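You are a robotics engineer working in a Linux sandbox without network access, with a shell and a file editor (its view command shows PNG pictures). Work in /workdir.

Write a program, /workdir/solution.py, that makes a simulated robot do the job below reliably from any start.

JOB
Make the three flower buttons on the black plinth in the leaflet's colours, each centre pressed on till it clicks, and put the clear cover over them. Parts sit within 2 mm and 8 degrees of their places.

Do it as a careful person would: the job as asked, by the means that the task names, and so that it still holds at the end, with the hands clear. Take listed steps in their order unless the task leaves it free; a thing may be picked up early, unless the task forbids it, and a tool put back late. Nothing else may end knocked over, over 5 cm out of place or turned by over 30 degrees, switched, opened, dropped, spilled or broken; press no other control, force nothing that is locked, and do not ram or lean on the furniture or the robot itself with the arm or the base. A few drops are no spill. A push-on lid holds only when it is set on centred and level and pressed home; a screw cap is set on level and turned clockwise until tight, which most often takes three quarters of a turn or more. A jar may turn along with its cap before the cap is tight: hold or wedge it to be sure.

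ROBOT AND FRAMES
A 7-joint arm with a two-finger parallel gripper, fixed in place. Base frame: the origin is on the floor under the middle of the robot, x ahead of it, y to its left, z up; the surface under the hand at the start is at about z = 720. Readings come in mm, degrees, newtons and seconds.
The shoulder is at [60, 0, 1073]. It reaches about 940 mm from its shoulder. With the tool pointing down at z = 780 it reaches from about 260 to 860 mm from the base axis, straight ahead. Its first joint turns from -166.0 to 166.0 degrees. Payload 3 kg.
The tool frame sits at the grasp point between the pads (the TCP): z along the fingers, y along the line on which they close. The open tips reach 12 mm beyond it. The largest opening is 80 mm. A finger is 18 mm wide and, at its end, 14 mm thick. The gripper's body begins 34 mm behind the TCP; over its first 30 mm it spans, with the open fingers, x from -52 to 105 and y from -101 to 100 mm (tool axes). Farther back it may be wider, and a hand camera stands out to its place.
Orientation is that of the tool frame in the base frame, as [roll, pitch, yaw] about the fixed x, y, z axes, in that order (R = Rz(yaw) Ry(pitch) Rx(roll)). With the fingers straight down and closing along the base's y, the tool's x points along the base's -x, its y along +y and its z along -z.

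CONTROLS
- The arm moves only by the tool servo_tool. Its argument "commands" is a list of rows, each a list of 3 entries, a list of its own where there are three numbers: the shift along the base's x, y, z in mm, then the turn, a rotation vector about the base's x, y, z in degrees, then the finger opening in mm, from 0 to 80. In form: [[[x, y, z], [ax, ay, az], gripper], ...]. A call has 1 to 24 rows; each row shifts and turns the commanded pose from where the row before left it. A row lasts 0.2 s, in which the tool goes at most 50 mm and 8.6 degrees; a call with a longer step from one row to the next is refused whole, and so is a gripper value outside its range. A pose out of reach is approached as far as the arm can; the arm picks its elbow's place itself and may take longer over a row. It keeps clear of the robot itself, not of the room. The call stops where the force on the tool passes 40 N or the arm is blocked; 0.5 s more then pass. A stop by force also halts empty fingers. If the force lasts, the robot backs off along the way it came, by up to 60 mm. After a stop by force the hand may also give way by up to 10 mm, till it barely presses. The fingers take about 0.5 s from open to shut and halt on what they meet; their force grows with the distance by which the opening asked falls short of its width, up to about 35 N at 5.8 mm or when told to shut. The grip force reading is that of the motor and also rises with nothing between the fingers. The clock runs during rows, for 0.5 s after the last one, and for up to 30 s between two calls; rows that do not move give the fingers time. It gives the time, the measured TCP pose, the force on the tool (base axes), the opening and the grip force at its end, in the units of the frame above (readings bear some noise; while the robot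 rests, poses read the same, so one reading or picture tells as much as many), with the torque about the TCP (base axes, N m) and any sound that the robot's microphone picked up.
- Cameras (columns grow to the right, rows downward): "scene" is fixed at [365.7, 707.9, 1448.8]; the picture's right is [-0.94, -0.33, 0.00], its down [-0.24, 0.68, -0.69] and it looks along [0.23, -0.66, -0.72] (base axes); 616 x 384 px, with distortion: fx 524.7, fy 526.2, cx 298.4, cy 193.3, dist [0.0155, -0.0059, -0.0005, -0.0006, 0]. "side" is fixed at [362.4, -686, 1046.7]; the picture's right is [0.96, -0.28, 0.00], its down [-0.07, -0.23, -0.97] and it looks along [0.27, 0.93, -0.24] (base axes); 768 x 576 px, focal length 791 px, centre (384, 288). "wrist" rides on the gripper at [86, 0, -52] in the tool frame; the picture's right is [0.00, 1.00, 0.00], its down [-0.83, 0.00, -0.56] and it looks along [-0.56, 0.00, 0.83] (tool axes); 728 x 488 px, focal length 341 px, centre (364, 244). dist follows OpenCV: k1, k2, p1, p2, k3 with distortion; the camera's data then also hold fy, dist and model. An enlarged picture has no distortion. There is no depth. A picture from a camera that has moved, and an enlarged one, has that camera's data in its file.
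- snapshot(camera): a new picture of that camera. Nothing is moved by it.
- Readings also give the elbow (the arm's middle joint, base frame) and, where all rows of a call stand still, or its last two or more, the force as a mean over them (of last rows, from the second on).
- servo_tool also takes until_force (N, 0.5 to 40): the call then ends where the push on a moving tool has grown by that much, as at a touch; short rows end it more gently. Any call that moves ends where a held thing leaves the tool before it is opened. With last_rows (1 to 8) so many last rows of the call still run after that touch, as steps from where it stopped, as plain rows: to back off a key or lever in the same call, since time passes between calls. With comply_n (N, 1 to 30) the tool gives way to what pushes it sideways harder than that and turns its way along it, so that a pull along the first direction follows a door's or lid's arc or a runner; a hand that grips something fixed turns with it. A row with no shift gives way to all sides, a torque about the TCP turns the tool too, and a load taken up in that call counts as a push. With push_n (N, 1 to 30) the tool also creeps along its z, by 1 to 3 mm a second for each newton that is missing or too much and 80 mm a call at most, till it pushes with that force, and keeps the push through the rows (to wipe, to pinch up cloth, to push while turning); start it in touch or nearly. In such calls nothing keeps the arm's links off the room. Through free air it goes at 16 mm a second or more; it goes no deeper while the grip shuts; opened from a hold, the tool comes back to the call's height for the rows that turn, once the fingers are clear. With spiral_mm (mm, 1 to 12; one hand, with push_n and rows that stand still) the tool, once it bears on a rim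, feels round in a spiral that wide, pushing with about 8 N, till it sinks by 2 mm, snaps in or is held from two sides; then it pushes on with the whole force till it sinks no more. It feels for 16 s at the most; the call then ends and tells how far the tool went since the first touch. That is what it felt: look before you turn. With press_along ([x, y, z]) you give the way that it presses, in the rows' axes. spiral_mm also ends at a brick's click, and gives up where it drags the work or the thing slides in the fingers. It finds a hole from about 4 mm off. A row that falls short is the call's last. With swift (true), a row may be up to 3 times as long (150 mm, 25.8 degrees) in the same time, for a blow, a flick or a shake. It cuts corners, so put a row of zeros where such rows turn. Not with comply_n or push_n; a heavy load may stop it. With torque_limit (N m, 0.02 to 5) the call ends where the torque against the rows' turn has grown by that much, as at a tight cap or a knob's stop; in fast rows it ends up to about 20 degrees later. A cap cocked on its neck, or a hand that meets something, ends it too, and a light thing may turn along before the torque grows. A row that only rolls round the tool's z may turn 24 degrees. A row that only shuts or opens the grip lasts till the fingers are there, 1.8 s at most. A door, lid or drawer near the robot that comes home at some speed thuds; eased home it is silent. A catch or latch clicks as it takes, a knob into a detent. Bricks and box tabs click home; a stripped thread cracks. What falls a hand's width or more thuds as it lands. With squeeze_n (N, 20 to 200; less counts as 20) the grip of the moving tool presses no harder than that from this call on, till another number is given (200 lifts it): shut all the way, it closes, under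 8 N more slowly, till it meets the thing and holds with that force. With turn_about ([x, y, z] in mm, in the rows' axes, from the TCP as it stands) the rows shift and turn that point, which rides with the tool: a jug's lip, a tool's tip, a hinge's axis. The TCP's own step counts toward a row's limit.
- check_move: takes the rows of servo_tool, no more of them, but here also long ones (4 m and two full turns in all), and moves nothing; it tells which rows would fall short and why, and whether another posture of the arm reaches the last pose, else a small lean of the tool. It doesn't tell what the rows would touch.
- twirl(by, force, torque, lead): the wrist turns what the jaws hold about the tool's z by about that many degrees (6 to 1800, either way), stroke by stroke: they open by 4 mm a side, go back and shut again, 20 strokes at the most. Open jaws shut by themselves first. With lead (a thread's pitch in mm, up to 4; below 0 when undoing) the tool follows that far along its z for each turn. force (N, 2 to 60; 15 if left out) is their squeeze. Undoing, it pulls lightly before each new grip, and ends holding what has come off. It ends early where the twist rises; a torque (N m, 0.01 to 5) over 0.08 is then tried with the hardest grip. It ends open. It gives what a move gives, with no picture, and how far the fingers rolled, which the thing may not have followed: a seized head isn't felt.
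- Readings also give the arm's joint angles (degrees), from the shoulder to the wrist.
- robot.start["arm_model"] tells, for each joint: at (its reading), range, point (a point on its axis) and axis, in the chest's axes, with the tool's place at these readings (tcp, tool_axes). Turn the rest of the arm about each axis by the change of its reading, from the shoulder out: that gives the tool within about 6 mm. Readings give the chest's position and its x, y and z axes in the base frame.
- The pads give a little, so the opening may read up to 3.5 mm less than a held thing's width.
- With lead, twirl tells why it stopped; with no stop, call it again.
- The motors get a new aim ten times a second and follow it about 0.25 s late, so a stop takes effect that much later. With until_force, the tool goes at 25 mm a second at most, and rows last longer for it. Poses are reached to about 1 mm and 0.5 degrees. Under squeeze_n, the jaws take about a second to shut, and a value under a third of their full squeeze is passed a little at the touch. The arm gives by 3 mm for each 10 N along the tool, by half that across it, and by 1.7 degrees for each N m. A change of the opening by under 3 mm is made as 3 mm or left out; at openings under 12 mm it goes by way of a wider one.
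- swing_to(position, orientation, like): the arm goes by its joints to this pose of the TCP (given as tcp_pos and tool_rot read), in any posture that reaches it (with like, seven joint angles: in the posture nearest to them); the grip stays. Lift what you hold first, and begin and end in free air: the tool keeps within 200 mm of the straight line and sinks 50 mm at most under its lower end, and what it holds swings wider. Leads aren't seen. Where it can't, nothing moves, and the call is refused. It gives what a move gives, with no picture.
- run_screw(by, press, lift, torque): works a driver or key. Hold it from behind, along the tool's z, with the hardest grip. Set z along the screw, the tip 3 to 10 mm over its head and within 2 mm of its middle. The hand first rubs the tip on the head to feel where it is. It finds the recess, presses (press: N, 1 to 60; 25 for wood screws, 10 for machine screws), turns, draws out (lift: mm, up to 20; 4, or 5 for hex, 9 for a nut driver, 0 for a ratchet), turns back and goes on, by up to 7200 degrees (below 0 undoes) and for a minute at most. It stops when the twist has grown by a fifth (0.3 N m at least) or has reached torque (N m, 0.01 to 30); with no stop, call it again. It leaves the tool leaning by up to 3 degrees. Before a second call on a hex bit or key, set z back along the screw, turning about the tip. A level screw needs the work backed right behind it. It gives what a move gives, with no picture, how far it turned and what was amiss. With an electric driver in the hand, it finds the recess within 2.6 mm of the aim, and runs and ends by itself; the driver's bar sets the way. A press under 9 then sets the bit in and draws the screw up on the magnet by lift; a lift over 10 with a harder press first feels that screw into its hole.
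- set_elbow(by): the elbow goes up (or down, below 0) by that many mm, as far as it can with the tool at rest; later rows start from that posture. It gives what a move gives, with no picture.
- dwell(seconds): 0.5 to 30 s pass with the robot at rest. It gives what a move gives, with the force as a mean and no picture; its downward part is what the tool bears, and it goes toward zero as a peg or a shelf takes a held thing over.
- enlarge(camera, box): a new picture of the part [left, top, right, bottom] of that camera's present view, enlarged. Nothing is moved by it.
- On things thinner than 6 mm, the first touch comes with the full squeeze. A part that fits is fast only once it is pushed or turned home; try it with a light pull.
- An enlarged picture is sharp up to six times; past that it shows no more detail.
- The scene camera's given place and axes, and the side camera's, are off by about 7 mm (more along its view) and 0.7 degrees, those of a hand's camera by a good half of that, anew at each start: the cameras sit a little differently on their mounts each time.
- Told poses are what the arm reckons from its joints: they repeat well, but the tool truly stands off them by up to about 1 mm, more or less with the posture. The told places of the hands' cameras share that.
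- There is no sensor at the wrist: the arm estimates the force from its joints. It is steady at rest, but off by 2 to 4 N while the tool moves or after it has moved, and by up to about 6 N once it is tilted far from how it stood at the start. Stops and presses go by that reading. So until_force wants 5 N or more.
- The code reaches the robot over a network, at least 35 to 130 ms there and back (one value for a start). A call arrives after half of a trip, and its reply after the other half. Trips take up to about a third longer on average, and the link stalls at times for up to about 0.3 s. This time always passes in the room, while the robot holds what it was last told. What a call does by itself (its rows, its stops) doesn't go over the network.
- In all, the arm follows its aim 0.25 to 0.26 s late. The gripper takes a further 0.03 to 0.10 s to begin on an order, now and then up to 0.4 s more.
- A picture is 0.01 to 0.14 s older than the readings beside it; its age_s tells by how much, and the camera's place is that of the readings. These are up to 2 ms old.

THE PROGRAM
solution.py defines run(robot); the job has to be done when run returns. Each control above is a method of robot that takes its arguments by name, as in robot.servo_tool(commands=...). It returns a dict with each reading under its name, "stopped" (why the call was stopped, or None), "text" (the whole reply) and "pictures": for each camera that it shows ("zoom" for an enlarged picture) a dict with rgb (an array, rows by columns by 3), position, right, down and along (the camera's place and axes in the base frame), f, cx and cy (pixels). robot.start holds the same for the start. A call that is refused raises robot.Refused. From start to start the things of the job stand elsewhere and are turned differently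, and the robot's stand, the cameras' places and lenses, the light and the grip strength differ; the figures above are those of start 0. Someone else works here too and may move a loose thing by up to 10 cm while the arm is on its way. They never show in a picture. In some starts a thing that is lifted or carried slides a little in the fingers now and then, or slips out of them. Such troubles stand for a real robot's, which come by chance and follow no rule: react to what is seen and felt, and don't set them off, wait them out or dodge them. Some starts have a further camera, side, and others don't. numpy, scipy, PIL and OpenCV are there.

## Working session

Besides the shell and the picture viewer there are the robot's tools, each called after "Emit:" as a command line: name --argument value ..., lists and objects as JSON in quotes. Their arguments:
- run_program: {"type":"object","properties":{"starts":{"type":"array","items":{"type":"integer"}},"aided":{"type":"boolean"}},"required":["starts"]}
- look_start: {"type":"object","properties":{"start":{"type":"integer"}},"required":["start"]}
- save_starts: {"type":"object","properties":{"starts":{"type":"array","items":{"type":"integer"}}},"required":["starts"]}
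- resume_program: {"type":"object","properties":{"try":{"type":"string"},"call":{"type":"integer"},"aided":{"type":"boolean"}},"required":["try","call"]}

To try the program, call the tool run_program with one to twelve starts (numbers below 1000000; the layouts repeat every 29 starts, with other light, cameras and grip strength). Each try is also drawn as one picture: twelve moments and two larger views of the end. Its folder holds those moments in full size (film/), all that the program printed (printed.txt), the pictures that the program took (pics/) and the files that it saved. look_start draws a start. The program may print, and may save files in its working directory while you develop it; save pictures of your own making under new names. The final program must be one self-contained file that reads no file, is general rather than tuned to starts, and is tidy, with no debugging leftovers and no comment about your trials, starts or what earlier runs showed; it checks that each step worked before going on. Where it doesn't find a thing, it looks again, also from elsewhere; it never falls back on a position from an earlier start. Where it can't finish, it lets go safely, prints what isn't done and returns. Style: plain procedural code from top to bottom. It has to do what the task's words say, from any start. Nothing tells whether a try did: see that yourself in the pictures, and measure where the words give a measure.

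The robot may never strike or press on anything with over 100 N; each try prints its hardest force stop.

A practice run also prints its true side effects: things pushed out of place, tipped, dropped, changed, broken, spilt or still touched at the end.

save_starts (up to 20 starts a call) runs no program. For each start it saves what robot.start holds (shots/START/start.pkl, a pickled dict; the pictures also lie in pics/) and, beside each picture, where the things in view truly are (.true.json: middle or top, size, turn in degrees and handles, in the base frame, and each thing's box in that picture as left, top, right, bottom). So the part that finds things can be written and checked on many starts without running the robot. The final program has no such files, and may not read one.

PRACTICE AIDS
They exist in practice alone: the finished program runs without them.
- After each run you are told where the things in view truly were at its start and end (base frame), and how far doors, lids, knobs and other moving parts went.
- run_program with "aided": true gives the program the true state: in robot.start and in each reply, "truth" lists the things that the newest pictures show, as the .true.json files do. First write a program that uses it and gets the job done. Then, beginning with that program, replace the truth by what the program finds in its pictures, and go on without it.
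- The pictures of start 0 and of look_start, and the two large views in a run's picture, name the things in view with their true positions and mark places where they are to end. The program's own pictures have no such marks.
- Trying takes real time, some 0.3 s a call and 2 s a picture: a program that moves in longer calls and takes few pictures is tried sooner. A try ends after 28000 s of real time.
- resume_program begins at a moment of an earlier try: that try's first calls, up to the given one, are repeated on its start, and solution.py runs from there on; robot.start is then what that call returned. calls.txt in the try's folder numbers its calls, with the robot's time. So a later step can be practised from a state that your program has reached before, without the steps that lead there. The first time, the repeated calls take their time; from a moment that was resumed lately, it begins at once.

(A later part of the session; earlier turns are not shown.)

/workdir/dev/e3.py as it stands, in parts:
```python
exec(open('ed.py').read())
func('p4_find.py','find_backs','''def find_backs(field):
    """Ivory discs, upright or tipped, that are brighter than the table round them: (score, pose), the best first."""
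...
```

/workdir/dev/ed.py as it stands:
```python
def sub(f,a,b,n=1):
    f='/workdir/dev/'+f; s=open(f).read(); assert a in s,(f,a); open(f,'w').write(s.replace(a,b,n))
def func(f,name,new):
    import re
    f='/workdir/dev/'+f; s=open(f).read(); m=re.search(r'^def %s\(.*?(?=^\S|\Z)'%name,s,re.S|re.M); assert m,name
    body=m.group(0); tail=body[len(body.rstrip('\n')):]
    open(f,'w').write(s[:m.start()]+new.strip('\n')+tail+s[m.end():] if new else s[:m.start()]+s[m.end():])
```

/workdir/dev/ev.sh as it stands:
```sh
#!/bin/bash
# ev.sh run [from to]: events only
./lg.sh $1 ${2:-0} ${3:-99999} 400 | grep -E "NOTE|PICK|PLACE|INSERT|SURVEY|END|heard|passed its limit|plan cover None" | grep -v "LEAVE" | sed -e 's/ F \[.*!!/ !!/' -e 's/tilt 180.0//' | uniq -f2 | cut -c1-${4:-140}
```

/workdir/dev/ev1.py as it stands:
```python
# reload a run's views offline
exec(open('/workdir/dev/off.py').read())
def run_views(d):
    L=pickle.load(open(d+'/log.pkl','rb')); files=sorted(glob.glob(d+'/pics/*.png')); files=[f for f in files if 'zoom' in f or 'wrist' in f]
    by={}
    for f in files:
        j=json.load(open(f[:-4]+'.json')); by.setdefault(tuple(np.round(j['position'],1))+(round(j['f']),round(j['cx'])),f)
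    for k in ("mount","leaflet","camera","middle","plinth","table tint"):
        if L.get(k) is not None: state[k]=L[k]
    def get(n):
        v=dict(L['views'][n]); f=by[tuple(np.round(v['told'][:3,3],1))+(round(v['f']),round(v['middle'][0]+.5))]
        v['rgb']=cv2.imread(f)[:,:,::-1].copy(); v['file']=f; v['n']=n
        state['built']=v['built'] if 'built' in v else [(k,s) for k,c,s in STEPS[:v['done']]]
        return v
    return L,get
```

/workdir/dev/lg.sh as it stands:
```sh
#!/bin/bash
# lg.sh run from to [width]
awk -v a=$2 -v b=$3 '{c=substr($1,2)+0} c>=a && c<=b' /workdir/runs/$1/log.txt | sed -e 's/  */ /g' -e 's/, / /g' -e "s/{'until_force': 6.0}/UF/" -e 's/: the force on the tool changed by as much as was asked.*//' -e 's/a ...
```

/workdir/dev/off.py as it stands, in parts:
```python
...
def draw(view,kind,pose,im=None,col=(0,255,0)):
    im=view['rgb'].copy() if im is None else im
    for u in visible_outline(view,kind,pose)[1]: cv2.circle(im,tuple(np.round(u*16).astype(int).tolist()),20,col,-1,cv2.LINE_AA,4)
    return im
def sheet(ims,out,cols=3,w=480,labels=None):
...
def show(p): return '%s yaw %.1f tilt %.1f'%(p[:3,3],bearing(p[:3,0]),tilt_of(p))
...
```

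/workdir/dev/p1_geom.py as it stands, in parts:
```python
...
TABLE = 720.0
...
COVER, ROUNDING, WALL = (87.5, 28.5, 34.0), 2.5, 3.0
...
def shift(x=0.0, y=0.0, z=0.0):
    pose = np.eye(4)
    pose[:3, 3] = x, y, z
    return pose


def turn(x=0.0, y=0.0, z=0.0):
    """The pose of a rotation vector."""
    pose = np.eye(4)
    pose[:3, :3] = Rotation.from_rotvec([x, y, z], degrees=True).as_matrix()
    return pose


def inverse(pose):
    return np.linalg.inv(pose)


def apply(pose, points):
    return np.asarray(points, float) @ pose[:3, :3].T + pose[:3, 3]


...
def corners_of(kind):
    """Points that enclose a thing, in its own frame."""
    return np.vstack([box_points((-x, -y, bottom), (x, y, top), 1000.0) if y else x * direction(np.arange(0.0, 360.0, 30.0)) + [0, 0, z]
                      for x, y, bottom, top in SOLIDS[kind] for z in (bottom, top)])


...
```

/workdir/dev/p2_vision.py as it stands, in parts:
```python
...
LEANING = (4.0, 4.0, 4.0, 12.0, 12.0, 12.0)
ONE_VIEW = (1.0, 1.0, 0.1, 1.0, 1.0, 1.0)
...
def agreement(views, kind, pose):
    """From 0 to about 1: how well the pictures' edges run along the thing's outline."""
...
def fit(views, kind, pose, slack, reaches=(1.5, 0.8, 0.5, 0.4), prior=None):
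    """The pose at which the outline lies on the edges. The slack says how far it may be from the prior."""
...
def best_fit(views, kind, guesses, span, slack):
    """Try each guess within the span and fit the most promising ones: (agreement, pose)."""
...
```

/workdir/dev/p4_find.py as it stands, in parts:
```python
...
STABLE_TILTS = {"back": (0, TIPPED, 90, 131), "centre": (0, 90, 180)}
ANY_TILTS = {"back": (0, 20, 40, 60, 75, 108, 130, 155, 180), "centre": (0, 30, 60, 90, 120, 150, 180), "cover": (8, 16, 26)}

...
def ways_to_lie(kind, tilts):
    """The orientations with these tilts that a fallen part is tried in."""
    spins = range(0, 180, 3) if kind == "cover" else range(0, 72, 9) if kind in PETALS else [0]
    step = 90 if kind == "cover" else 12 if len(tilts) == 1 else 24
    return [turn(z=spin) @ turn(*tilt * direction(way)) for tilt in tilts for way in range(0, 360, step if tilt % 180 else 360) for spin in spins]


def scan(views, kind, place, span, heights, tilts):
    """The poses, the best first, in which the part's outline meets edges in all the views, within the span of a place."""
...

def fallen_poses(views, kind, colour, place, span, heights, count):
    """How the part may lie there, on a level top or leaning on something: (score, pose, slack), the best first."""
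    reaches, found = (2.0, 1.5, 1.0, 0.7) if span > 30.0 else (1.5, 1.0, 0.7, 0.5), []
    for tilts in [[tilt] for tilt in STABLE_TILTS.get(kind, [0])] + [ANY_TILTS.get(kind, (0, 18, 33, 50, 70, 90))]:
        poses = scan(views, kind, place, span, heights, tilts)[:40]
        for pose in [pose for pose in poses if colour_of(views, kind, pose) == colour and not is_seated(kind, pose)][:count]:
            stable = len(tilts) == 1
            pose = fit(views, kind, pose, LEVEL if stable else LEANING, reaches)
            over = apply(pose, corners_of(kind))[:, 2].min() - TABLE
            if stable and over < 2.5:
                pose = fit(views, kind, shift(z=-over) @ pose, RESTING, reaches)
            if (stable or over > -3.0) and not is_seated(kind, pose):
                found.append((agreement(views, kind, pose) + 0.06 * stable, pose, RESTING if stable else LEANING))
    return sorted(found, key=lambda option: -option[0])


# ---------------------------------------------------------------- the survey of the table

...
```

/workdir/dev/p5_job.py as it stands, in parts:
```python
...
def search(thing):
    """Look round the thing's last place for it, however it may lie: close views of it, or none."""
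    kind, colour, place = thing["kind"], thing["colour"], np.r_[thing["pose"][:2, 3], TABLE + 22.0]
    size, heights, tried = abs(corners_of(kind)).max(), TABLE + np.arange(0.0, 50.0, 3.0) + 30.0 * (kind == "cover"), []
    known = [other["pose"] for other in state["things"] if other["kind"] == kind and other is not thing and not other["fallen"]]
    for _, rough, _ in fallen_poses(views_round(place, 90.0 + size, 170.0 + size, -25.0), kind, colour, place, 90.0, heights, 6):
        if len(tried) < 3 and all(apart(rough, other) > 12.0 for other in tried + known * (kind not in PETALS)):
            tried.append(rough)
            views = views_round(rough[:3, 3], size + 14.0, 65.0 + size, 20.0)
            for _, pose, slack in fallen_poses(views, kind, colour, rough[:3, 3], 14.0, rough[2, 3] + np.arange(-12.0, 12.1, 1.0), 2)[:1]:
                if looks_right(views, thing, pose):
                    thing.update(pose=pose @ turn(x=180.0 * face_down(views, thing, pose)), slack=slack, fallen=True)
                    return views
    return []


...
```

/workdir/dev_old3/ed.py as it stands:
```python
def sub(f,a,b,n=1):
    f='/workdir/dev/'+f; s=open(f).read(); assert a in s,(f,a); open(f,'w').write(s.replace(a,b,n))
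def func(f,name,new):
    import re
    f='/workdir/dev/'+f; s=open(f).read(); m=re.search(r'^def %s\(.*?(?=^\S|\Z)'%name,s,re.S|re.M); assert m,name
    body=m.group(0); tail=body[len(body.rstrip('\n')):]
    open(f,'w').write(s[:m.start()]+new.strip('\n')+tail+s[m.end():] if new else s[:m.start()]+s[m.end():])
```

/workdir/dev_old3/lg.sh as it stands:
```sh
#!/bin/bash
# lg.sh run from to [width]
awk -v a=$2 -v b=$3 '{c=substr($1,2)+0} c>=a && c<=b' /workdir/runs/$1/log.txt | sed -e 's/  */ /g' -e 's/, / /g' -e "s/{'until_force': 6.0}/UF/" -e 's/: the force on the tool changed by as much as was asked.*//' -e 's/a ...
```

Emit:
resume_program --try "045_start84" --call 332 --aided true

```text
start 84: the program ran to its end; ended at 2305 s after 699 calls; force stops 1, the hardest at 40 N; side effects: none; picture: runs/047_start84/film.png
truly, at the start (base frame, mm): sample plinth middle [664.0, 45.0, 733.0], turned 6.0 degrees; button back middle [791.0, 144.0, 730.0], turned -88.0 degrees; large orange petal ring middle [696.0, 367.0, 742.0], turned -103.0 degrees; small white petal ring middle [755.0, 283.0, 742.0], turned -72.0 degrees; button back middle [746.0, -90.0, 730.0], turned 50.0 degrees; large pink petal ring middle [770.0, 351.0, 742.0], turned -86.0 degrees; small yellow petal ring middle [609.0, 316.0, 742.0], turned -55.0 degrees; button back middle [918.0, -27.0, 730.0], turned -1.0 degrees; large green petal ring middle [624.0, 384.0, 742.0], turned -69.0 degrees; small red petal ring middle [682.0, 300.0, 742.0], turned -38.0 degrees; clear cover middle [862.0, 178.0, 737.0], turned -97.0 degrees; button centre middle [853.0, 6.0, 725.0], turned 129.0 degrees; button centre middle [623.0, -74.0, 725.0], turned -28.0 degrees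; button centre middle [739.0, 182.0, 725.0], turned 49.0 degrees; peg board middle [689.0, 335.0, 733.0], turned -103.0 degrees
truly, at the end (base frame, mm): sample plinth middle [664.0, 45.0, 733.0], turned 6.0 degrees; button back middle [664.0, 44.0, 751.0], turned -97.0 degrees; large orange petal ring middle [608.0, 38.0, 751.0], turned -140.0 degrees; small white petal ring middle [609.0, 38.0, 754.0], turned -101.0 degrees; button back middle [609.0, 39.0, 751.0], turned 128.0 degrees; large pink petal ring middle [665.0, 43.0, 751.0], turned -65.0 degrees; small yellow petal ring middle [664.0, 43.0, 754.0], turned -101.0 degrees; button back middle [719.0, 51.0, 751.0], turned 5.0 degrees; large green petal ring middle [719.0, 50.0, 751.0], turned -65.0 degrees; small red petal ring middle [720.0, 51.0, 754.0], turned -29.0 degrees; clear cover middle [667.0, -10.0, 750.0], turned -174.0 degrees; button centre middle [719.0, 51.0, 761.0], turned 88.0 degrees; button centre middle [664.0, 44.0, 761.0], turned -19.0 degrees; button centre middle [609.0, 39.0, 761.0], turned 26.0 degrees; parts rail middle [766.0, -50.0, 729.0], turned 3.0 degrees; green sieve middle [680.0, -207.0, 734.0], turned -81.0 degrees
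Not done: the cover
```

```bash
cd /workdir/dev && ./ev.sh 047_start84 0 420 | head -50; ./lg.sh 047_start84 0 420 | grep looks_right | cut -c1-75 | tail -22
```

```text
[18 463s] SURVEY plinth [664.38 45.5 748.25] yaw 6.0 tilt 0.0 False [('c' 862 178)]
[37 504s] plan cover None
[43 514s] PICK cover None None
[50 524s] PICK cover None [-11.95 -0. 1.64] yaw 180.0 
[55 532s] NOTE HOOK [-5. 12. 0.] -10
[57 535s] NOTE LOST [('cover' None 1)] [657.03 55.7 799.36]
[60 538s] PLACE cover None 1 False
[73 576s] NOTE SEARCH+ cover [656.43 45.06 780.37] yaw 1.0 tilt 0.2 TRUE [([656.0 45.0 764.0] -179.0 0)]
[81 595s] PICK cover None [-11.78 0. 1.56] yaw 180.0 
[86 600s] NOTE HOOK [ 12. -22. 0.] -20
[88 604s] NOTE LOST [('cover' None 1)] [679.09 25.01 799.02]
[91 607s] PLACE cover None 1 False
[118 686s] NOTE SEARCH- cover [679.09 25.01 799.02] yaw 0.0 tilt 0.0 TRUE [([667.0 -10.0 750.0] -174.0 35)]
[132 713s] SURVEY plinth [664.27 44.68 747.38] yaw 6.4 tilt 0.0 True [('c' 682 -4)]
[134 727s] NOTE INSP-cover
[161 806s] NOTE SEARCH- cover [682. -4. 754.] yaw 6.0 tilt 0.0 TRUE [([667.0 -10.0 750.0] -174.0 35)]
[173 830s] SURVEY plinth [664.27 44.68 747.38] yaw 6.4 tilt 0.0 True [('c' 751 -39)]
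[175 845s] NOTE INSP-cover
[202 926s] NOTE SEARCH- cover [751. -39. 754.] yaw 4.5 tilt 0.0 TRUE [([667.0 -10.0 750.0] -174.0 35)]
[218 958s] SURVEY plinth [664.27 44.68 747.38] yaw 6.4 tilt 0.0 True [('c' 366 408)]
[220 976s] NOTE INSP-cover
[247 1054s] NOTE SEARCH- cover [366. 408. 754.] yaw 90.0 tilt 0.0 TRUE [([667.0 -10.0 750.0] -174.0 35)]
[260 1079s] SURVEY plinth [664.27 44.68 747.38] yaw 6.4 tilt 0.0 True [('c' 357 494)]
[262 1096s] NOTE INSP-cover
[289 1172s] NOTE SEARCH- cover [357. 494. 754.] yaw 91.5 tilt 0.0 TRUE [([667.0 -10.0 750.0] -174.0 35)]
[304 1200s] SURVEY plinth [664.27 44.68 747.38] yaw 6.4 tilt 0.0 True [('c' 289 486)]
[307 1218s] NOTE INSP-cover
[334 1297s] NOTE SEARCH- cover [289. 486. 754.] yaw 90.0 tilt 0.0 TRUE [([667.0 -10.0 750.0] -174.0 35)]
[349 1327s] SURVEY plinth [664.27 44.68 747.38] yaw 6.4 tilt 0.0 True [('c' 303 493)]
[376 1414s] NOTE SEARCH- cover [612.92 120.71 720. ] yaw 0.0 tilt 0.0 TRUE [([667.0 -10.0 750.0] -174.0 35)]
[404 1499s] NOTE SEARCH- cover [612.92 300.71 720. ] yaw 0.0 tilt 0.0 TRUE [([667.0 -10.0 750.0] -174.0 35)]
[334 1297s] looks_right cover 0.07 [287.18 532.81 775.31] yaw 90.0 tilt 16.
[362 1373s] looks_right cover 0.20 [660.47 47.8 773.8 ] yaw 6.6 tilt 0.1 | 
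[362 1373s] looks_right cover 0.43 [660.25 48.07 773.8 ] yaw 6.3 tilt 0.1 |
[362 1373s] looks_right cover 0.45 [661.73 48.21 773.8 ] yaw 6.3 tilt 0.5 |
[369 1394s] looks_right cover 0.13 [643.15 115.24 754.16] yaw 6.3 tilt 0.5 
[369 1394s] looks_right cover 0.36 [642. 114.48 754.16] yaw 6.2 tilt 0.2 | 
[369 1394s] looks_right cover 0.35 [642.42 113.99 754.16] yaw 6.0 tilt 0.1 
[376 1414s] looks_right cover 0.12 [666.75 116.06 754.04] yaw 3.6 tilt 0.3 
[376 1414s] looks_right cover 0.27 [667.3 116.04 754.04] yaw 4.1 tilt 0.2 |
[376 1414s] looks_right cover 0.35 [666.84 116.23 754.04] yaw 3.7 tilt 0.1 
[390 1458s] looks_right cover 0.13 [607.5 338.78 754.03] yaw 75.9 tilt 0.1 
[390 1458s] looks_right cover 0.24 [608.51 337. 754.03] yaw 76.1 tilt 0.7 |
[390 1458s] looks_right cover 0.14 [609.41 337.5 754.03] yaw 76.0 tilt 0.1 
[397 1479s] looks_right cover 0.11 [700.07 348.02 754.09] yaw 72.2 tilt 0.2
[397 1479s] looks_right cover 0.15 [698.79 349.11 754.09] yaw 72.0 tilt 0.2
[397 1479s] looks_right cover 0.12 [700.03 348.07 754.09] yaw 72.1 tilt 0.4
[404 1499s] looks_right cover 0.25 [620.46 371.22 760.58] yaw 77.6 tilt 0.8
[404 1499s] looks_right cover 0.15 [621.08 372.58 760.58] yaw 77.3 tilt 0.2
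[404 1499s] looks_right cover 0.13 [622.94 371.68 760.58] yaw 77.4 tilt 0.4
[418 1543s] looks_right cover 0.09 [690.01 120.59 754.04] yaw 3.1 tilt 0.2 
[418 1543s] looks_right cover 0.22 [690.62 118.96 754.04] yaw 3.3 tilt 0.1 
[418 1543s] looks_right cover 0.30 [690.6 119.02 754.04] yaw 3.3 tilt 0.1 |
```

View /workdir/runs/047_start84/film.png

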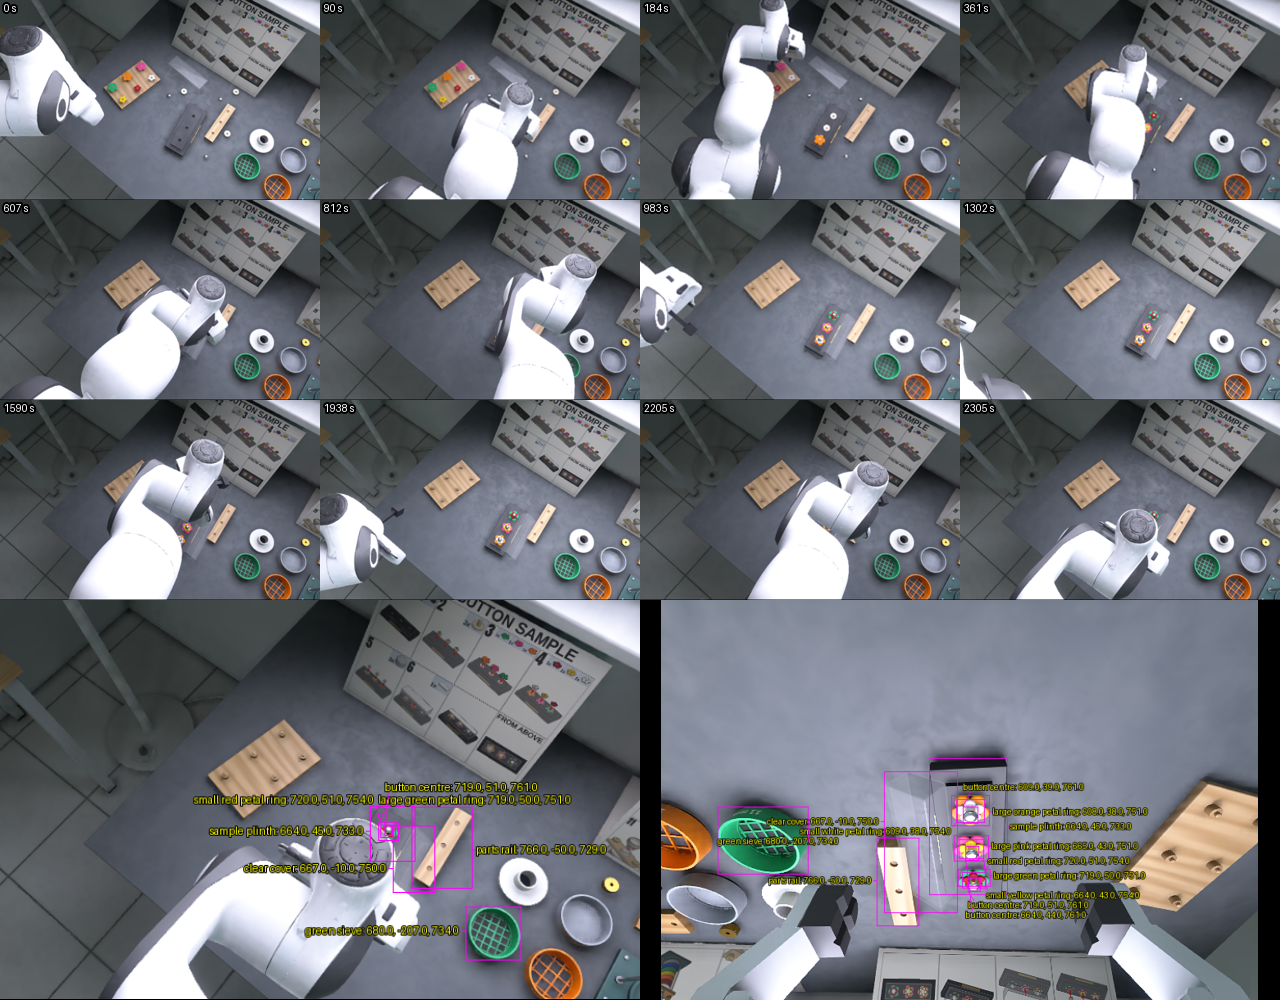

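```bash
cd /workdir/dev && ./lg.sh 047_start84 92 118 90 | grep looks_right; cat off.py | cut -c1-200; sed -n '/^def draw/,/^def sheet/p' ev1.py ed.py off.py | head -20;  grep -n "def draw\|def sheet" *.py | head; cat > q11.py <<'E'
exec(open('/workdir/dev/ev1.py').read())
import time
L,get=run_views('/workdir/runs/047_start84')
print([n for n in L['views'] if 91<n<120])
E
python3 q11.py
```

```text
[104 644s] looks_right cover 0.44 [668.28 -9.07 758.17] yaw 6.2 tilt 1.1 | tool [ 10.82 1.
[104 644s] looks_right cover 0.33 [667.71 -10.05 758.17] yaw 6.3 tilt 0.5 | tool [ 20.89 -
[104 644s] looks_right cover 0.58 [667.65 -7.01 758.2 ] yaw 6.6 tilt 3.1 | tool [ 25.46 0.
[111 665s] looks_right cover 0.14 [664.54 47.44 763.66] yaw 6.4 tilt 0.4 | tool [ 19.46 -1
[111 665s] looks_right cover 0.56 [662.68 47.4 763.65] yaw 6.4 tilt 1.1 | tool [ 34.33 1.8
[111 665s] looks_right cover 0.46 [663.38 48.19 763.66] yaw 6.1 tilt 0.1 | tool [ 14.15 12
[118 686s] looks_right cover 0.25 [665.38 44.15 777.74] yaw 6.2 tilt 0.2 | tool [ 18.05 3.
[118 686s] looks_right cover 0.34 [665.04 42.06 777.72] yaw 6.4 tilt 2.8 | tool [ 17.59 -3
[118 686s] looks_right cover 0.22 [665.54 43.94 777.74] yaw 6.3 tilt 0.5 | tool [ 22.41 -3
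# offline helpers: load the program's functions and saved pictures
import sys, json, glob, os, pickle, time, cv2, numpy as np
for _f in sorted(glob.glob('/workdir/dev/p[0-9]_*.py')): exec(compile(open(_f).read(),_f,'exec'))
np.set_printoptions(precision=2,suppress=True,linewidth=170)
NOM=np.eye(4); NOM[:3,:3]=Rotation.from_matrix(np.array([[0,1,0],[-.827,0,-.562],[-.562,0,.827]]).T).as_matrix(); NOM[:3,3]=[86.5,0,-52.5]
state.update(mount=np.eye(4),built=[],load=NO_LOAD,turns={})
def loadv(f,opening=80):
    d=json.load(open(f[:-4]+'.json')); d['rgb']=cv2.imread(f)[:,:,::-1].copy()
    state['tool']=told_pose(d)@inverse(NOM); state['opening']=opening
    v=hand_view(d); v['file']=f; return v
def draw(view,kind,pose,im=None,col=(0,255,0)):
    im=view['rgb'].copy() if im is None else im
    for u in visible_outline(view,kind,pose)[1]: cv2.circle(im,tuple(np.round(u*16).astype(int).tolist()),20,col,-1,cv2.LINE_AA,4)
    return im
def sheet(ims,out,cols=3,w=480,labels=None):
    t=[]
    for i,im in enumerate(ims):
        im=cv2.resize(im,(w,int(w*im.shape[0]/im.shape[1])),interpolation=cv2.INTER_AREA)
        if labels: cv2.putText(im,str(labels[i]),(3,14),0,0.45,(255,255,0),1)
        t.append(im)
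    h=max(i.shape[0] for i in t); t=[np.vstack([i,np.zeros((h-i.shape[0],w,3),np.uint8)]) for i in t]
    while len(t)%cols: t.append(np.zeros_like(t[0]))
    cv2.imwrite(out,np.vstack([np.hstack(t[i:i+cols]) for i in range(0,len(t),cols)])[:,:,::-1])
def show(p): return '%s yaw %.1f tilt %.1f'%(p[:3,3],bearing(p[:3,0]),tilt_of(p))
def on_plinth(kind, seat): return shift(SEATS[seat], 0.0, SEATED[kind]) @ turn(z=36.0 if kind == "small" else 0.0)
def draw(view,kind,pose,im=None,col=(0,255,0)):
    im=view['rgb'].copy() if im is None else im
    for u in visible_outline(view,kind,pose)[1]: cv2.circle(im,tuple(np.round(u*16).astype(int).tolist()),20,col,-1,cv2.LINE_AA,4)
    return im
def sheet(ims,out,cols=3,w=480,labels=None):
off.py:11:def draw(view,kind,pose,im=None,col=(0,255,0)):
off.py:15:def sheet(ims,out,cols=3,w=480,labels=None):
p5_job.py:220:def draw_nearer(thing):
[93, 95, 97, 100, 102, 104, 107, 109, 111, 114, 116, 118]
```

```bash
cd /workdir/dev && cat > q11.py <<'E'
exec(open('/workdir/dev/ev1.py').read())
L,get=run_views('/workdir/runs/047_start84')
far=[get(n) for n in (93,95,97)]; near=[get(n) for n in (100,102,104)]
ims=[];lab=[]
for tl in [(8,16,26),(8,16,25,34)]:
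    ANY_TILTS['cover']=tl; t=time.time()
    place=np.array([679,25,742.]); heights=TABLE+np.arange(0,50,3.)+30
    r=fallen_poses(far,'cover',None,place,90.,heights,6)
    print(tl,'%.0fs'%(time.time()-t)); [print('  %.2f'%s,show(p)) for s,p,_ in r[:5]]
    rough=shift(668,-9,758)
    r2=fallen_poses(near,'cover',None,rough[:3,3],14.,758+np.arange(-12,12.1,1),2)
    [print('  near %.2f'%s,show(p),['%.2f'%best_fit([v],'cover',[p],1.0,ONE_VIEW)[0] for v in near]) for s,p,_ in r2[:3]]
for v in far: ims.append(draw(v,'cover',r[0][1]))
for v in near: ims.append(draw(v,'cover',r2[0][1]))
sheet(ims,'t.png',3,460)
E
python3 q11.py
```

```text
(8, 16, 26) 9s
  0.47 [662.36  -2.41 762.36] yaw 6.1 tilt 26.3
  0.47 [663.06 -12.01 753.46] yaw 6.2 tilt 0.8
  0.47 [672.98  -1.98 761.43] yaw 6.1 tilt 23.2
  0.39 [674.38  55.27 754.84] yaw 6.3 tilt 0.2
  0.29 [660.52  43.28 778.11] yaw 6.2 tilt 0.1
  near 0.50 [665.46  -3.52 760.7 ] yaw 6.2 tilt 19.1 ['0.39', '0.58', '0.54']
  near 0.39 [667.62 -10.2  754.77] yaw 6.2 tilt 0.2 ['0.42', '0.38', '0.31']
(8, 16, 25, 34) 10s
  0.47 [663.06 -12.01 753.46] yaw 6.2 tilt 0.8
  0.39 [674.38  55.27 754.84] yaw 6.3 tilt 0.2
  0.29 [660.52  43.28 778.11] yaw 6.2 tilt 0.1
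  0.25 [730.79 -10.61 797.98] yaw 3.1 tilt 8.5
  0.25 [736.02 -11.15 796.96] yaw 3.1 tilt 0.1
  near 0.50 [665.46  -3.52 760.7 ] yaw 6.2 tilt 19.1 ['0.39', '0.58', '0.54']
  near 0.39 [667.62 -10.2  754.77] yaw 6.2 tilt 0.2 ['0.42', '0.38', '0.31']
```

View /workdir/dev/t.png

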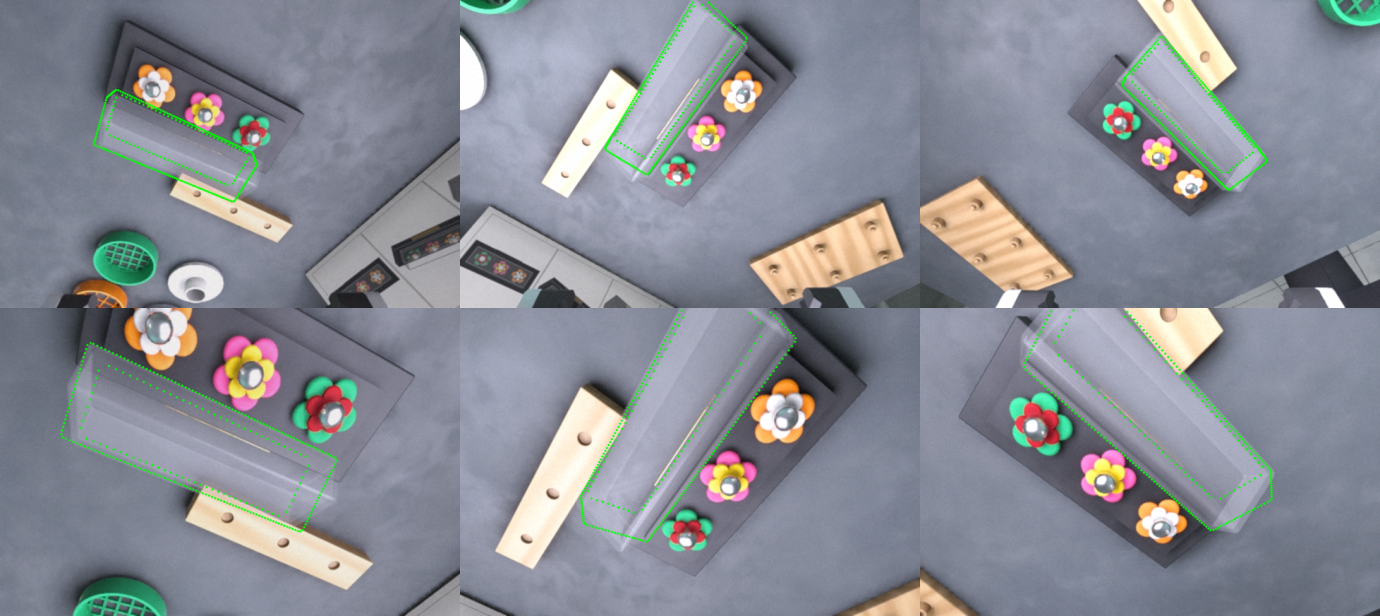

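```bash
cd /workdir/dev && cat > q11.py <<'E'
exec(open('/workdir/dev/ev1.py').read())
L,get=run_views('/workdir/runs/047_start84')
far=[get(n) for n in (93,95,97)]; near=[get(n) for n in (100,102,104)]
ims=[]
for sg in (1,-1):
    T=shift(667,-10,750)@turn(z=6)@turn(x=35*sg)@shift(z=17)
    for vs in (far,near):
        p=fit(vs,'cover',T,LEANING,(2,1.5,1,.7)); print(sg,show(T),'%.2f'%agreement(vs,'cover',T),'->',show(p),'%.2f'%agreement(vs,'cover',p),['%.2f'%best_fit([v],'cover',[p],1.0,ONE_VIEW)[0] for v in vs], 'over %.1f'%(apply(p,corners_of('cover'))[:,2].min()-TABLE))
    ims+=[draw(v,'cover',p) for v in near]
sheet(ims,'t.png',3,460)
place=np.array([679,25,742.]); heights=TABLE+np.arange(0,50,3.)+30
for tl in ([26],[35]):
    print(tl,[show(p) for p in scan(far,'cover',place,90.,heights,tl)[:3]])
E
python3 q11.py; sed -n '/^def agreement/,/^def best_shift/p' p2_vision.py | head -30; sed -n '/^def edges_of/,/^$/p;/^def tones/,/^$/p' p*.py
```

```text
1 [668.02 -19.7  763.93] yaw 6.0 tilt 35.0 0.63 -> [668.61 -20.6  762.28] yaw 6.2 tilt 35.4 0.73 ['0.72', '0.70', '0.80'] over -2.0
1 [668.02 -19.7  763.93] yaw 6.0 tilt 35.0 0.54 -> [667.88 -19.8  761.98] yaw 6.2 tilt 34.2 0.68 ['0.66', '0.69', '0.82'] over -2.4
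-1 [665.98  -0.3  763.93] yaw 6.0 tilt 35.0 0.49 -> [667.13  -1.55 766.32] yaw 6.2 tilt 29.9 0.54 ['0.36', '0.61', '0.64'] over 2.5
-1 [665.98  -0.3  763.93] yaw 6.0 tilt 35.0 0.43 -> [666.06  -0.23 766.02] yaw 6.2 tilt 32.9 0.51 ['0.43', '0.54', '0.57'] over 1.8
[26] ['[656.31  54.78 768.  ] yaw 6.0 tilt 26.0', '[646.39  53.36 768.  ] yaw 6.0 tilt 26.0', '[661.98  -1.94 762.  ] yaw 6.0 tilt 26.0']
[35] ['[650.64  59.03 759.  ] yaw 6.0 tilt 35.0', '[664.82 -16.12 759.  ] yaw 6.0 tilt 35.0', '[663.4   -1.94 753.  ] yaw 6.0 tilt 35.0']
def agreement(views, kind, pose):
    """From 0 to about 1: how well the pictures' edges run along the thing's outline."""
    votes, count = 0.0, 0
    for view in views:
        _, pixels, normals, signs = visible_outline(view, kind, pose)
        if len(pixels):
            vote = (sample(field_of(view, kind, pose[:3, 3], 0.15), pixels) * doubled(normals)).sum(1)
            if kind == "cover":
                right, left = sample(tones(view, kind), pixels + np.array([-3.0, 3.0])[:, None, None] * normals)[..., 0]
                vote *= signs * (left - right) >= 0.0
            votes, count = votes + vote.sum() + 0.25 * len(vote) * (kind == "centre" and socket_sign(view, pose)), count + len(vote)
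    return float(votes / max(count, 20))


def best_shift(views, kind, pose, span, step):
def tones(view, kind):
    """Log brightness and two colour shares, weighted for the edges of this kind of thing."""
    if "tones" not in view:
        rgb = cv2.GaussianBlur(view["rgb"].astype(np.float32), (0, 0), 0.8) + 10.0
        total = rgb.sum(2)
        view["tones"] = np.dstack([np.log(total), (rgb[..., 0] - rgb[..., 1]) / total,
                                   (rgb[..., 1] - rgb[..., 2]) / total])
    weights = (0.35, 4.0, 4.0) if kind in PETALS else (1.0, 1.5, 1.5)
    return view["tones"] * np.float32(weights)

def edges_of(image, kind, blur, scale):
    """The edge field of a picture with so many pixels to the mm. For the shiny centres, with their strong shadows, only sharp edges count."""
    if kind == "centre":
        image = 2.4 * (image - cv2.GaussianBlur(image, (0, 0), max(0.3 * scale, 1.5)))
    return edge_field(image, blur, 0.005 if kind == "cover" else 0.012)
```

View /workdir/dev/t.png

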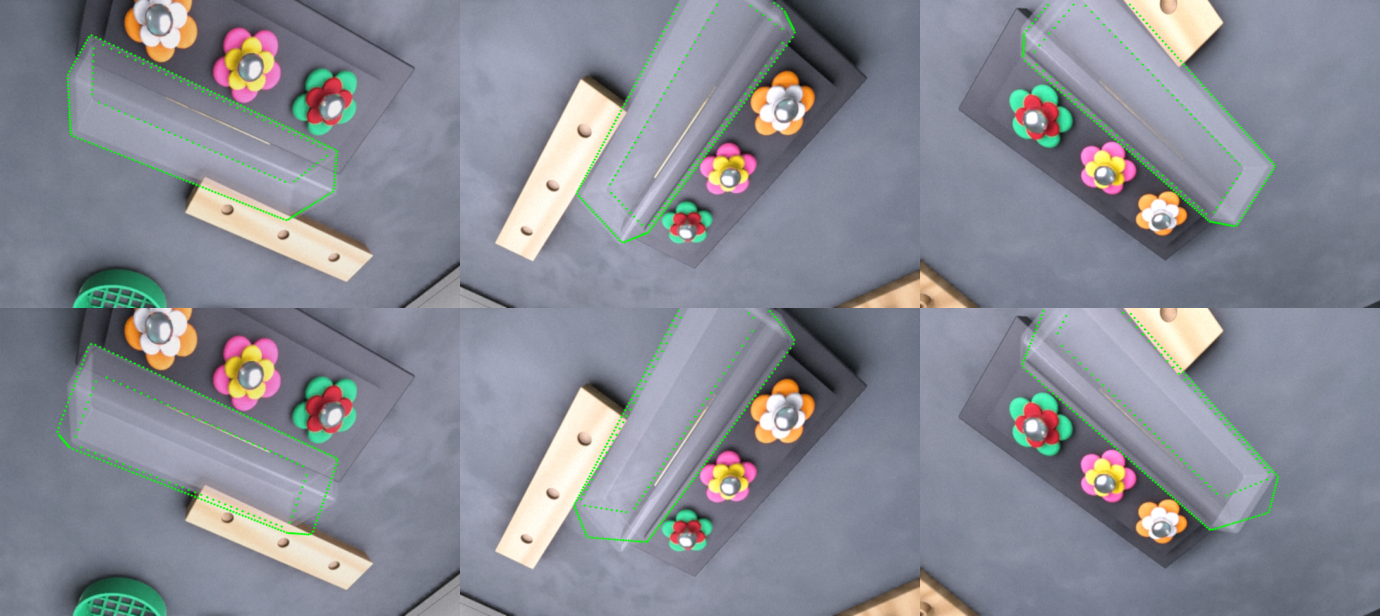

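```bash
cd /workdir/dev && sed -n 1,8p p4_find.py | cut -c1-170 && cat > e1.py <<'E'
exec(open('/workdir/dev/ed.py').read())
F='p4_find.py'
sub(F,'''ANY_TILTS = {"back": (0, 20, 40, 60, 75, 108, 130, 155, 180), "centre": (0, 30, 60, 90, 120, 150, 180), "cover": (8, 16, 26)}''',
'''ANY_TILTS = {"back": [(0, 20, 40, 60, 75, 108, 130, 155, 180)], "centre": [(0, 30, 60, 90, 120, 150, 180)],
             "cover": [(6, 12), (18, 24), (30, 36), (42, 48)]}''')
sub(F,'[ANY_TILTS.get(kind, (0, 18, 33, 50, 70, 90))]','ANY_TILTS.get(kind, [(0, 18, 33, 50, 70, 90)])')
sub(F,'''step = 90 if kind == "cover" else 12 if len(tilts) == 1 else 24''','''step = (90 if max(tilts) < 15 else 180) if kind == "cover" else 12 if len(tilts) == 1 else 24''')
sub(F,'if (stable or over > -3.0) and','if (stable or over > -3.0 - 2.0 * (kind == "cover")) and')
F='p5_job.py'
sub(F,'''            for _, pose, slack in fallen_poses(views, kind, colour, rough[:3, 3], 14.0, rough[2, 3] + np.arange(-12.0, 12.1, 1.0), 2)[:1]:
''','''            span = 24.0 if kind == "cover" else 14.0
            for _, pose, slack in fallen_poses(views, kind, colour, rough[:3, 3], span, rough[2, 3] + np.arange(-12.0, 12.1), 2)[:1]:
''')
E
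python3 e1.py; cat > q11.py <<'E'
exec(open('/workdir/dev/ev1.py').read())
def test(run,far,near,place,true):
    L,get=run_views('/workdir/runs/'+run); ns=sorted(n for n in L['views'] if n>far)[:6]
    far=[get(n) for n in ns[:3]]; near=[get(n) for n in ns[3:]]; t=time.time()
    r=fallen_poses(far,'cover',None,np.array([*place,742.]),90.,TABLE+np.arange(0,50,3.)+30,6)
    print(run,true,'%.0fs'%(time.time()-t)); [print('  %.2f'%s,show(p@shift(z=-17))) for s,p,_ in r[:3]]
    rough=r[0][1]
    r2=fallen_poses(near,'cover',None,rough[:3,3],24.,rough[2,3]+np.arange(-12,12.1,1),2)
    [print('  near %.2f'%s,show(p@shift(z=-17)),['%.2f'%best_fit([v],'cover',[p],1.0,ONE_VIEW)[0] for v in near]) for s,p,_ in r2[:2]]
test('047_start84',91,0,(679,25),'667 -10 750 y6 t35')
test('047_start84',60,0,(657,55.7),'656 45 764 y1 t0')
test('046_start82',61,0,(681.5,199.6),'660 204 759 y-68 t23')
test('046_start82',94,0,(719.7,220.4),'712 221 763 y90 t7')
test('046_start82',122,0,(722.4,241),'722 232 765 y90 t16')
E
python3 q11.py
```

```text
# ---------------------------------------------------------------- maps of the table, one pixel to the mm

MAP = 900

STABLE_TILTS = {"back": (0, TIPPED, 90, 131), "centre": (0, 90, 180)}
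ANY_TILTS = {"back": (0, 20, 40, 60, 75, 108, 130, 155, 180), "centre": (0, 30, 60, 90, 120, 150, 180), "cover": (8, 16, 26)}


047_start84 667 -10 750 y6 t35 16s
  0.50 [663.    -9.69 744.51] yaw 6.0 tilt 18.2
  0.47 [662.37  -9.86 747.56] yaw 6.4 tilt 28.3
  0.47 [663.25 -12.17 736.46] yaw 6.2 tilt 0.8
  near 0.61 [666.24 -10.22 746.36] yaw 6.2 tilt 36.9 ['0.58', '0.66', '0.78']
  near 0.54 [666.92  -8.23 743.64] yaw 6.1 tilt 0.0 ['0.40', '0.60', '0.59']
047_start84 656 45 764 y1 t0 15s
  0.64 [666.21  45.15 762.11] yaw 1.6 tilt 0.3
  0.63 [645.8   44.8  761.99] yaw 1.6 tilt 0.5
  0.60 [632.08  44.36 762.01] yaw 1.5 tilt 0.3
  near 0.86 [656.41  45.11 763.38] yaw 1.1 tilt 0.3 ['0.78', '0.82', '0.88']
  near 0.75 [655.58  45.29 763.37] yaw 0.8 tilt 5.2 ['0.67', '0.75', '0.87']
046_start82 660 204 759 y-68 t23 14s
  0.50 [660.16 202.36 754.18] yaw 110.8 tilt 48.1
  0.49 [658.8  209.15 754.07] yaw 113.9 tilt 18.6
  0.48 [657.49 207.51 750.83] yaw 114.9 tilt 0.5
  near 0.53 [661.37 202.15 748.21] yaw 114.0 tilt 13.3 ['0.59', '0.63', '0.48']
  near 0.47 [663.49 199.28 758.31] yaw 114.0 tilt 16.3 ['0.62', '0.59', '0.46']
046_start82 712 221 763 y90 t7 15s
  0.52 [711.31 230.65 754.45] yaw 90.2 tilt 16.4
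  0.50 [711.75 214.94 760.49] yaw 90.5 tilt 49.3
  0.45 [713.41 243.9  764.12] yaw 89.5 tilt 18.7
  near 0.78 [711.8  221.36 762.07] yaw 89.9 tilt 5.8 ['0.80', '0.81', '0.89']
  near 0.71 [711.03 219.42 756.9 ] yaw 90.4 tilt 0.4 ['0.74', '0.76', '0.71']
046_start82 722 232 765 y90 t16 16s
  0.48 [721.18 239.74 763.21] yaw 89.6 tilt 39.4
  0.47 [721.09 226.36 763.17] yaw 89.6 tilt 39.3
  0.46 [710.63 230.65 737.92] yaw 89.0 tilt 0.6
  near 0.66 [720.28 233.61 756.36] yaw 89.7 tilt 0.4 ['0.63', '0.71', '0.62']
  near 0.56 [720.19 232.59 761.94] yaw 89.7 tilt 27.2 ['0.49', '0.52', '0.74']
```

```bash
cd /workdir/dev && sed -n '/^def best_shift/,/^def best_fit/p' p2_vision.py | head -22; cat > q12.py <<'E'
exec(open('/workdir/dev/ev1.py').read())
def rock(views,pose):
    best=(agreement(views,'cover',pose),pose)
    for rolls,pitches,rises in ((range(-48,49,6),[0],range(-12,13,3)),([0],range(-12,13,3),range(-6,7,2)),(range(-9,10,3),(-2,0,2),(-3,-1.5,0,1.5,3))):
        middle=best[1]@shift(z=-17)
        guesses=[shift(z=z)@middle@turn(x=r,y=p)@shift(z=17) for r,p,z in product(rolls,pitches,rises)]
        guesses=[g for g in guesses if g[2,2]>0.6 and apply(g,corners_of('cover'))[:,2].min()>TABLE-5]
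        if guesses: best=max(best,best_fit(views,'cover',guesses,5.0,LEANING),key=lambda pair:pair[0])
    return best
def test(run,far,near,place,true):
    L,get=run_views('/workdir/runs/'+run); ns=sorted(n for n in L['views'] if n>far)[:6]
    far=[get(n) for n in ns[:3]]; near=[get(n) for n in ns[3:]]; t=time.time()
    r=fallen_poses(far,'cover',None,np.array([*place,742.]),90.,TABLE+np.arange(0,50,3.)+30,6)
    print(run,true,'%.0fs'%(time.time()-t))
    for s,p,_ in r[:3]:
        t=time.time(); s1,p1=rock(near,p)
        print('  %.2f'%s,show(p@shift(z=-17)),'-> %.2f'%s1,show(p1@shift(z=-17)),'%.0fs'%(time.time()-t))
ANY_TILTS['cover']=[(8,16,26,36)]
CASES=[('047_start84',91,0,(679,25),'667 -10 750 y6 t35'),('047_start84',60,0,(657,55.7),'656 45 764 y1 t0'),('046_start82',61,0,(681.5,199.6),'660 204 759 y-68 t23'),('046_start82',94,0,(719.7,220.4),'712 221 763 y90 t7'),('046_start82',122,0,(722.4,241),'722 232 765 y90 t16')]
if __name__=='__main__':
  for c in CASES: test(*c)
E
python3 q12.py
```

```text
def best_shift(views, kind, pose, span, step):
    """The level shift within the span (one for both x and y, or one each) at which the outline meets most edges: (score, pose)."""
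    offsets = [np.arange(-(reach // step), reach // step + 1) * step for reach in np.broadcast_to(span, 2)]
    grid = np.stack(np.meshgrid(*offsets, [0.0]), -1).reshape(-1, 3)
    total, count = np.zeros(len(grid)), 0
    for view in views:
        points, _, normals, _ = visible_outline(view, kind, pose)
        if len(points):
            pixels = project(view, apply(pose, points)[None] + grid[:, None])
            total += (sample(field_of(view, kind, pose[:3, 3], 0.7 * step), pixels) * doubled(normals)).sum((1, 2))
            count += len(points)
    best = int(np.argmax(total))
    return total[best] / max(count, 20), shift(*grid[best]) @ pose


def find_edges(view, kind, pose, reach):
    """The picture's edges within reach of the outline: own points, found pixels, normals, px per mm, weights."""
    points, pixels, normals, signs = visible_outline(view, kind, pose)
    scale = pixels_per_mm(view, pose[:3, 3])
    if not len(points):
        return points, pixels, normals, scale, signs
    reach = max(reach * scale, 2.5)
047_start84 667 -10 750 y6 t35 7s
  0.47 [663.19  -9.88 747.11] yaw 6.1 tilt 26.3 -> 0.59 [666.88  -9.4  746.34] yaw 6.4 tilt 20.5 4s
  0.47 [663.25 -12.17 736.46] yaw 6.2 tilt 0.8 -> 0.76 [666.29 -10.72 746.15] yaw 6.3 tilt 33.6 3s
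  0.47 [673.74  -8.64 745.81] yaw 6.1 tilt 23.2 -> 0.59 [666.91  -9.38 746.24] yaw 6.4 tilt 20.5 4s
047_start84 656 45 764 y1 t0 7s
  0.64 [666.21  45.15 762.11] yaw 1.6 tilt 0.3 -> 0.77 [655.09  45.53 761.26] yaw 1.5 tilt 0.7 6s
  0.63 [645.8   44.8  761.99] yaw 1.6 tilt 0.5 -> 0.81 [656.73  45.46 762.63] yaw 1.5 tilt 1.5 6s
  0.60 [632.08  44.36 762.01] yaw 1.5 tilt 0.3 -> 0.65 [644.59  45.09 762.21] yaw 1.4 tilt 1.3 6s
046_start82 660 204 759 y-68 t23 6s
  0.48 [657.49 207.51 750.83] yaw 114.9 tilt 0.5 -> 0.78 [659.65 204.12 757.95] yaw 112.3 tilt 20.9 5s
  0.48 [658.69 209.23 750.79] yaw 113.7 tilt 18.0 -> 0.78 [659.81 203.38 758.08] yaw 112.3 tilt 21.0 5s
  0.38 [661.04 199.39 759.14] yaw 113.4 tilt 37.0 -> 0.78 [659.66 204.12 757.96] yaw 112.3 tilt 21.0 5s
046_start82 712 221 763 y90 t7 7s
  0.38 [703.43 217.51 740.77] yaw 87.2 tilt 0.1 -> 0.42 [706.03 220.46 745.65] yaw 87.5 tilt 15.3 4s
  0.36 [713.84 225.72 765.88] yaw 89.8 tilt 6.3 -> 0.85 [712.21 221.43 763.84] yaw 90.0 tilt 7.1 7s
  0.34 [715.72 231.01 760.59] yaw 89.2 tilt 0.0 -> 0.85 [712.22 221.43 763.83] yaw 90.0 tilt 7.1 7s
046_start82 722 232 765 y90 t16 8s
  0.46 [710.63 230.65 737.92] yaw 89.0 tilt 0.6 -> 0.40 [711.25 225.72 743.55] yaw 89.7 tilt 23.0 3s
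  0.40 [710.86 208.07 737.36] yaw 87.8 tilt 0.1 -> 0.29 [709.76 217.8  743.76] yaw 87.8 tilt 26.0 3s
  0.31 [722.   221.32 761.83] yaw 92.8 tilt 0.0 -> 0.67 [722.05 231.71 763.47] yaw 89.7 tilt 14.1 6s
```

```bash
cd /workdir/dev && cat > e1.py <<'E'
exec(open('/workdir/dev/ed.py').read())
F='p4_find.py'
sub(F,'''ANY_TILTS = {"back": [(0, 20, 40, 60, 75, 108, 130, 155, 180)], "centre": [(0, 30, 60, 90, 120, 150, 180)],
             "cover": [(6, 12), (18, 24), (30, 36), (42, 48)]}''','''ANY_TILTS = {"back": (0, 20, 40, 60, 75, 108, 130, 155, 180), "centre": (0, 30, 60, 90, 120, 150, 180), "cover": (8, 16, 26, 36)}''')
sub(F,'ANY_TILTS.get(kind, [(0, 18, 33, 50, 70, 90)])','[ANY_TILTS.get(kind, (0, 18, 33, 50, 70, 90))]')
sub(F,'''step = (90 if max(tilts) < 15 else 180) if kind == "cover" else 12 if len(tilts) == 1 else 24''','''step = 90 if kind == "cover" else 12 if len(tilts) == 1 else 24''')
sub(F,'if (stable or over > -3.0 - 2.0 * (kind == "cover")) and','if (stable or over > -3.0 or kind == "cover") and')
sub(F,'''def fallen_poses(''','''def rocked(views, pose):
    """The cover's many parallel edges trap a fit, so try it again leaning and raised in other ways: (agreement, pose)."""
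    best, up = (agreement(views, "cover", pose), pose), shift(z=COVER[2] / 2)
    for ranges in ((range(-48, 49, 6), [0], range(-12, 13, 3)), ([0], range(-12, 13, 3), range(-6, 7, 2)),
                   (range(-9, 10, 3), (-2, 0, 2), np.arange(-3.0, 3.1, 1.5))):
        guesses = [shift(z=z) @ best[1] @ inverse(up) @ turn(x=roll, y=pitch) @ up for roll, pitch, z in product(*ranges)]
        guesses = [guess for guess in guesses if guess[2, 2] > 0.6 and apply(guess, corners_of("cover"))[:, 2].min() > TABLE - 5.0]
        best = max(best, best_fit(views, "cover", guesses or [pose], 5.0, LEANING), key=lambda pair: pair[0])
    return best


def fallen_poses(''')
sub(F,'''    return sorted(found, key=lambda option: -option[0])


# ---''','''    if kind == "cover" and span < 30.0:
        found += [(*rocked(views, pose), LEANING) for _, pose, _ in found]
    return sorted(found, key=lambda option: -option[0])


# ---''')
E
python3 e1.py; python3 q11.py
```

```text
047_start84 667 -10 750 y6 t35 13s
  0.47 [663.19  -9.88 747.11] yaw 6.1 tilt 26.3
  0.47 [663.25 -12.17 736.46] yaw 6.2 tilt 0.8
  0.47 [673.74  -8.64 745.81] yaw 6.1 tilt 23.2
  near 0.76 [666.04 -10.75 746.24] yaw 6.3 tilt 33.6 ['0.73', '0.74', '0.83']
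  near 0.76 [666.04 -10.75 746.24] yaw 6.3 tilt 33.6 ['0.73', '0.74', '0.83']
047_start84 656 45 764 y1 t0 13s
  0.64 [666.21  45.15 762.11] yaw 1.6 tilt 0.3
  0.63 [645.8   44.8  761.99] yaw 1.6 tilt 0.5
  0.60 [632.08  44.36 762.01] yaw 1.5 tilt 0.3
  near 0.86 [656.41  45.11 763.38] yaw 1.1 tilt 0.3 ['0.78', '0.82', '0.88']
  near 0.82 [656.66  45.55 762.96] yaw 1.3 tilt 1.0 ['0.77', '0.81', '0.87']
046_start82 660 204 759 y-68 t23 12s
  0.48 [657.49 207.51 750.83] yaw 114.9 tilt 0.5
  0.48 [658.69 209.23 750.79] yaw 113.7 tilt 18.0
  0.38 [661.04 199.39 759.14] yaw 113.4 tilt 37.0
  near 0.78 [659.65 204.12 757.95] yaw 112.3 tilt 20.9 ['0.80', '0.83', '0.82']
  near 0.78 [659.65 204.12 757.95] yaw 112.3 tilt 20.9 ['0.80', '0.83', '0.82']
046_start82 712 221 763 y90 t7 11s
  0.38 [703.43 217.51 740.77] yaw 87.2 tilt 0.1
  0.36 [713.84 225.72 765.88] yaw 89.8 tilt 6.3
  0.34 [715.72 231.01 760.59] yaw 89.2 tilt 0.0
  near 0.85 [712.26 221.42 763.76] yaw 90.0 tilt 6.9 ['0.83', '0.86', '0.91']
  near 0.84 [712.22 222.11 763.53] yaw 90.1 tilt 6.9 ['0.83', '0.86', '0.91']
046_start82 722 232 765 y90 t16 15s
  0.46 [710.63 230.65 737.92] yaw 89.0 tilt 0.6
  0.44 [712.36 230.61 733.01] yaw 89.2 tilt 8.3
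  0.40 [710.86 208.07 737.36] yaw 87.8 tilt 0.1
  near 0.40 [711.96 228.36 741.11] yaw 89.6 tilt 29.0 ['0.34', '0.24', '0.62']
  near 0.40 [711.96 228.36 741.11] yaw 89.6 tilt 29.0 ['0.34', '0.24', '0.62']
```

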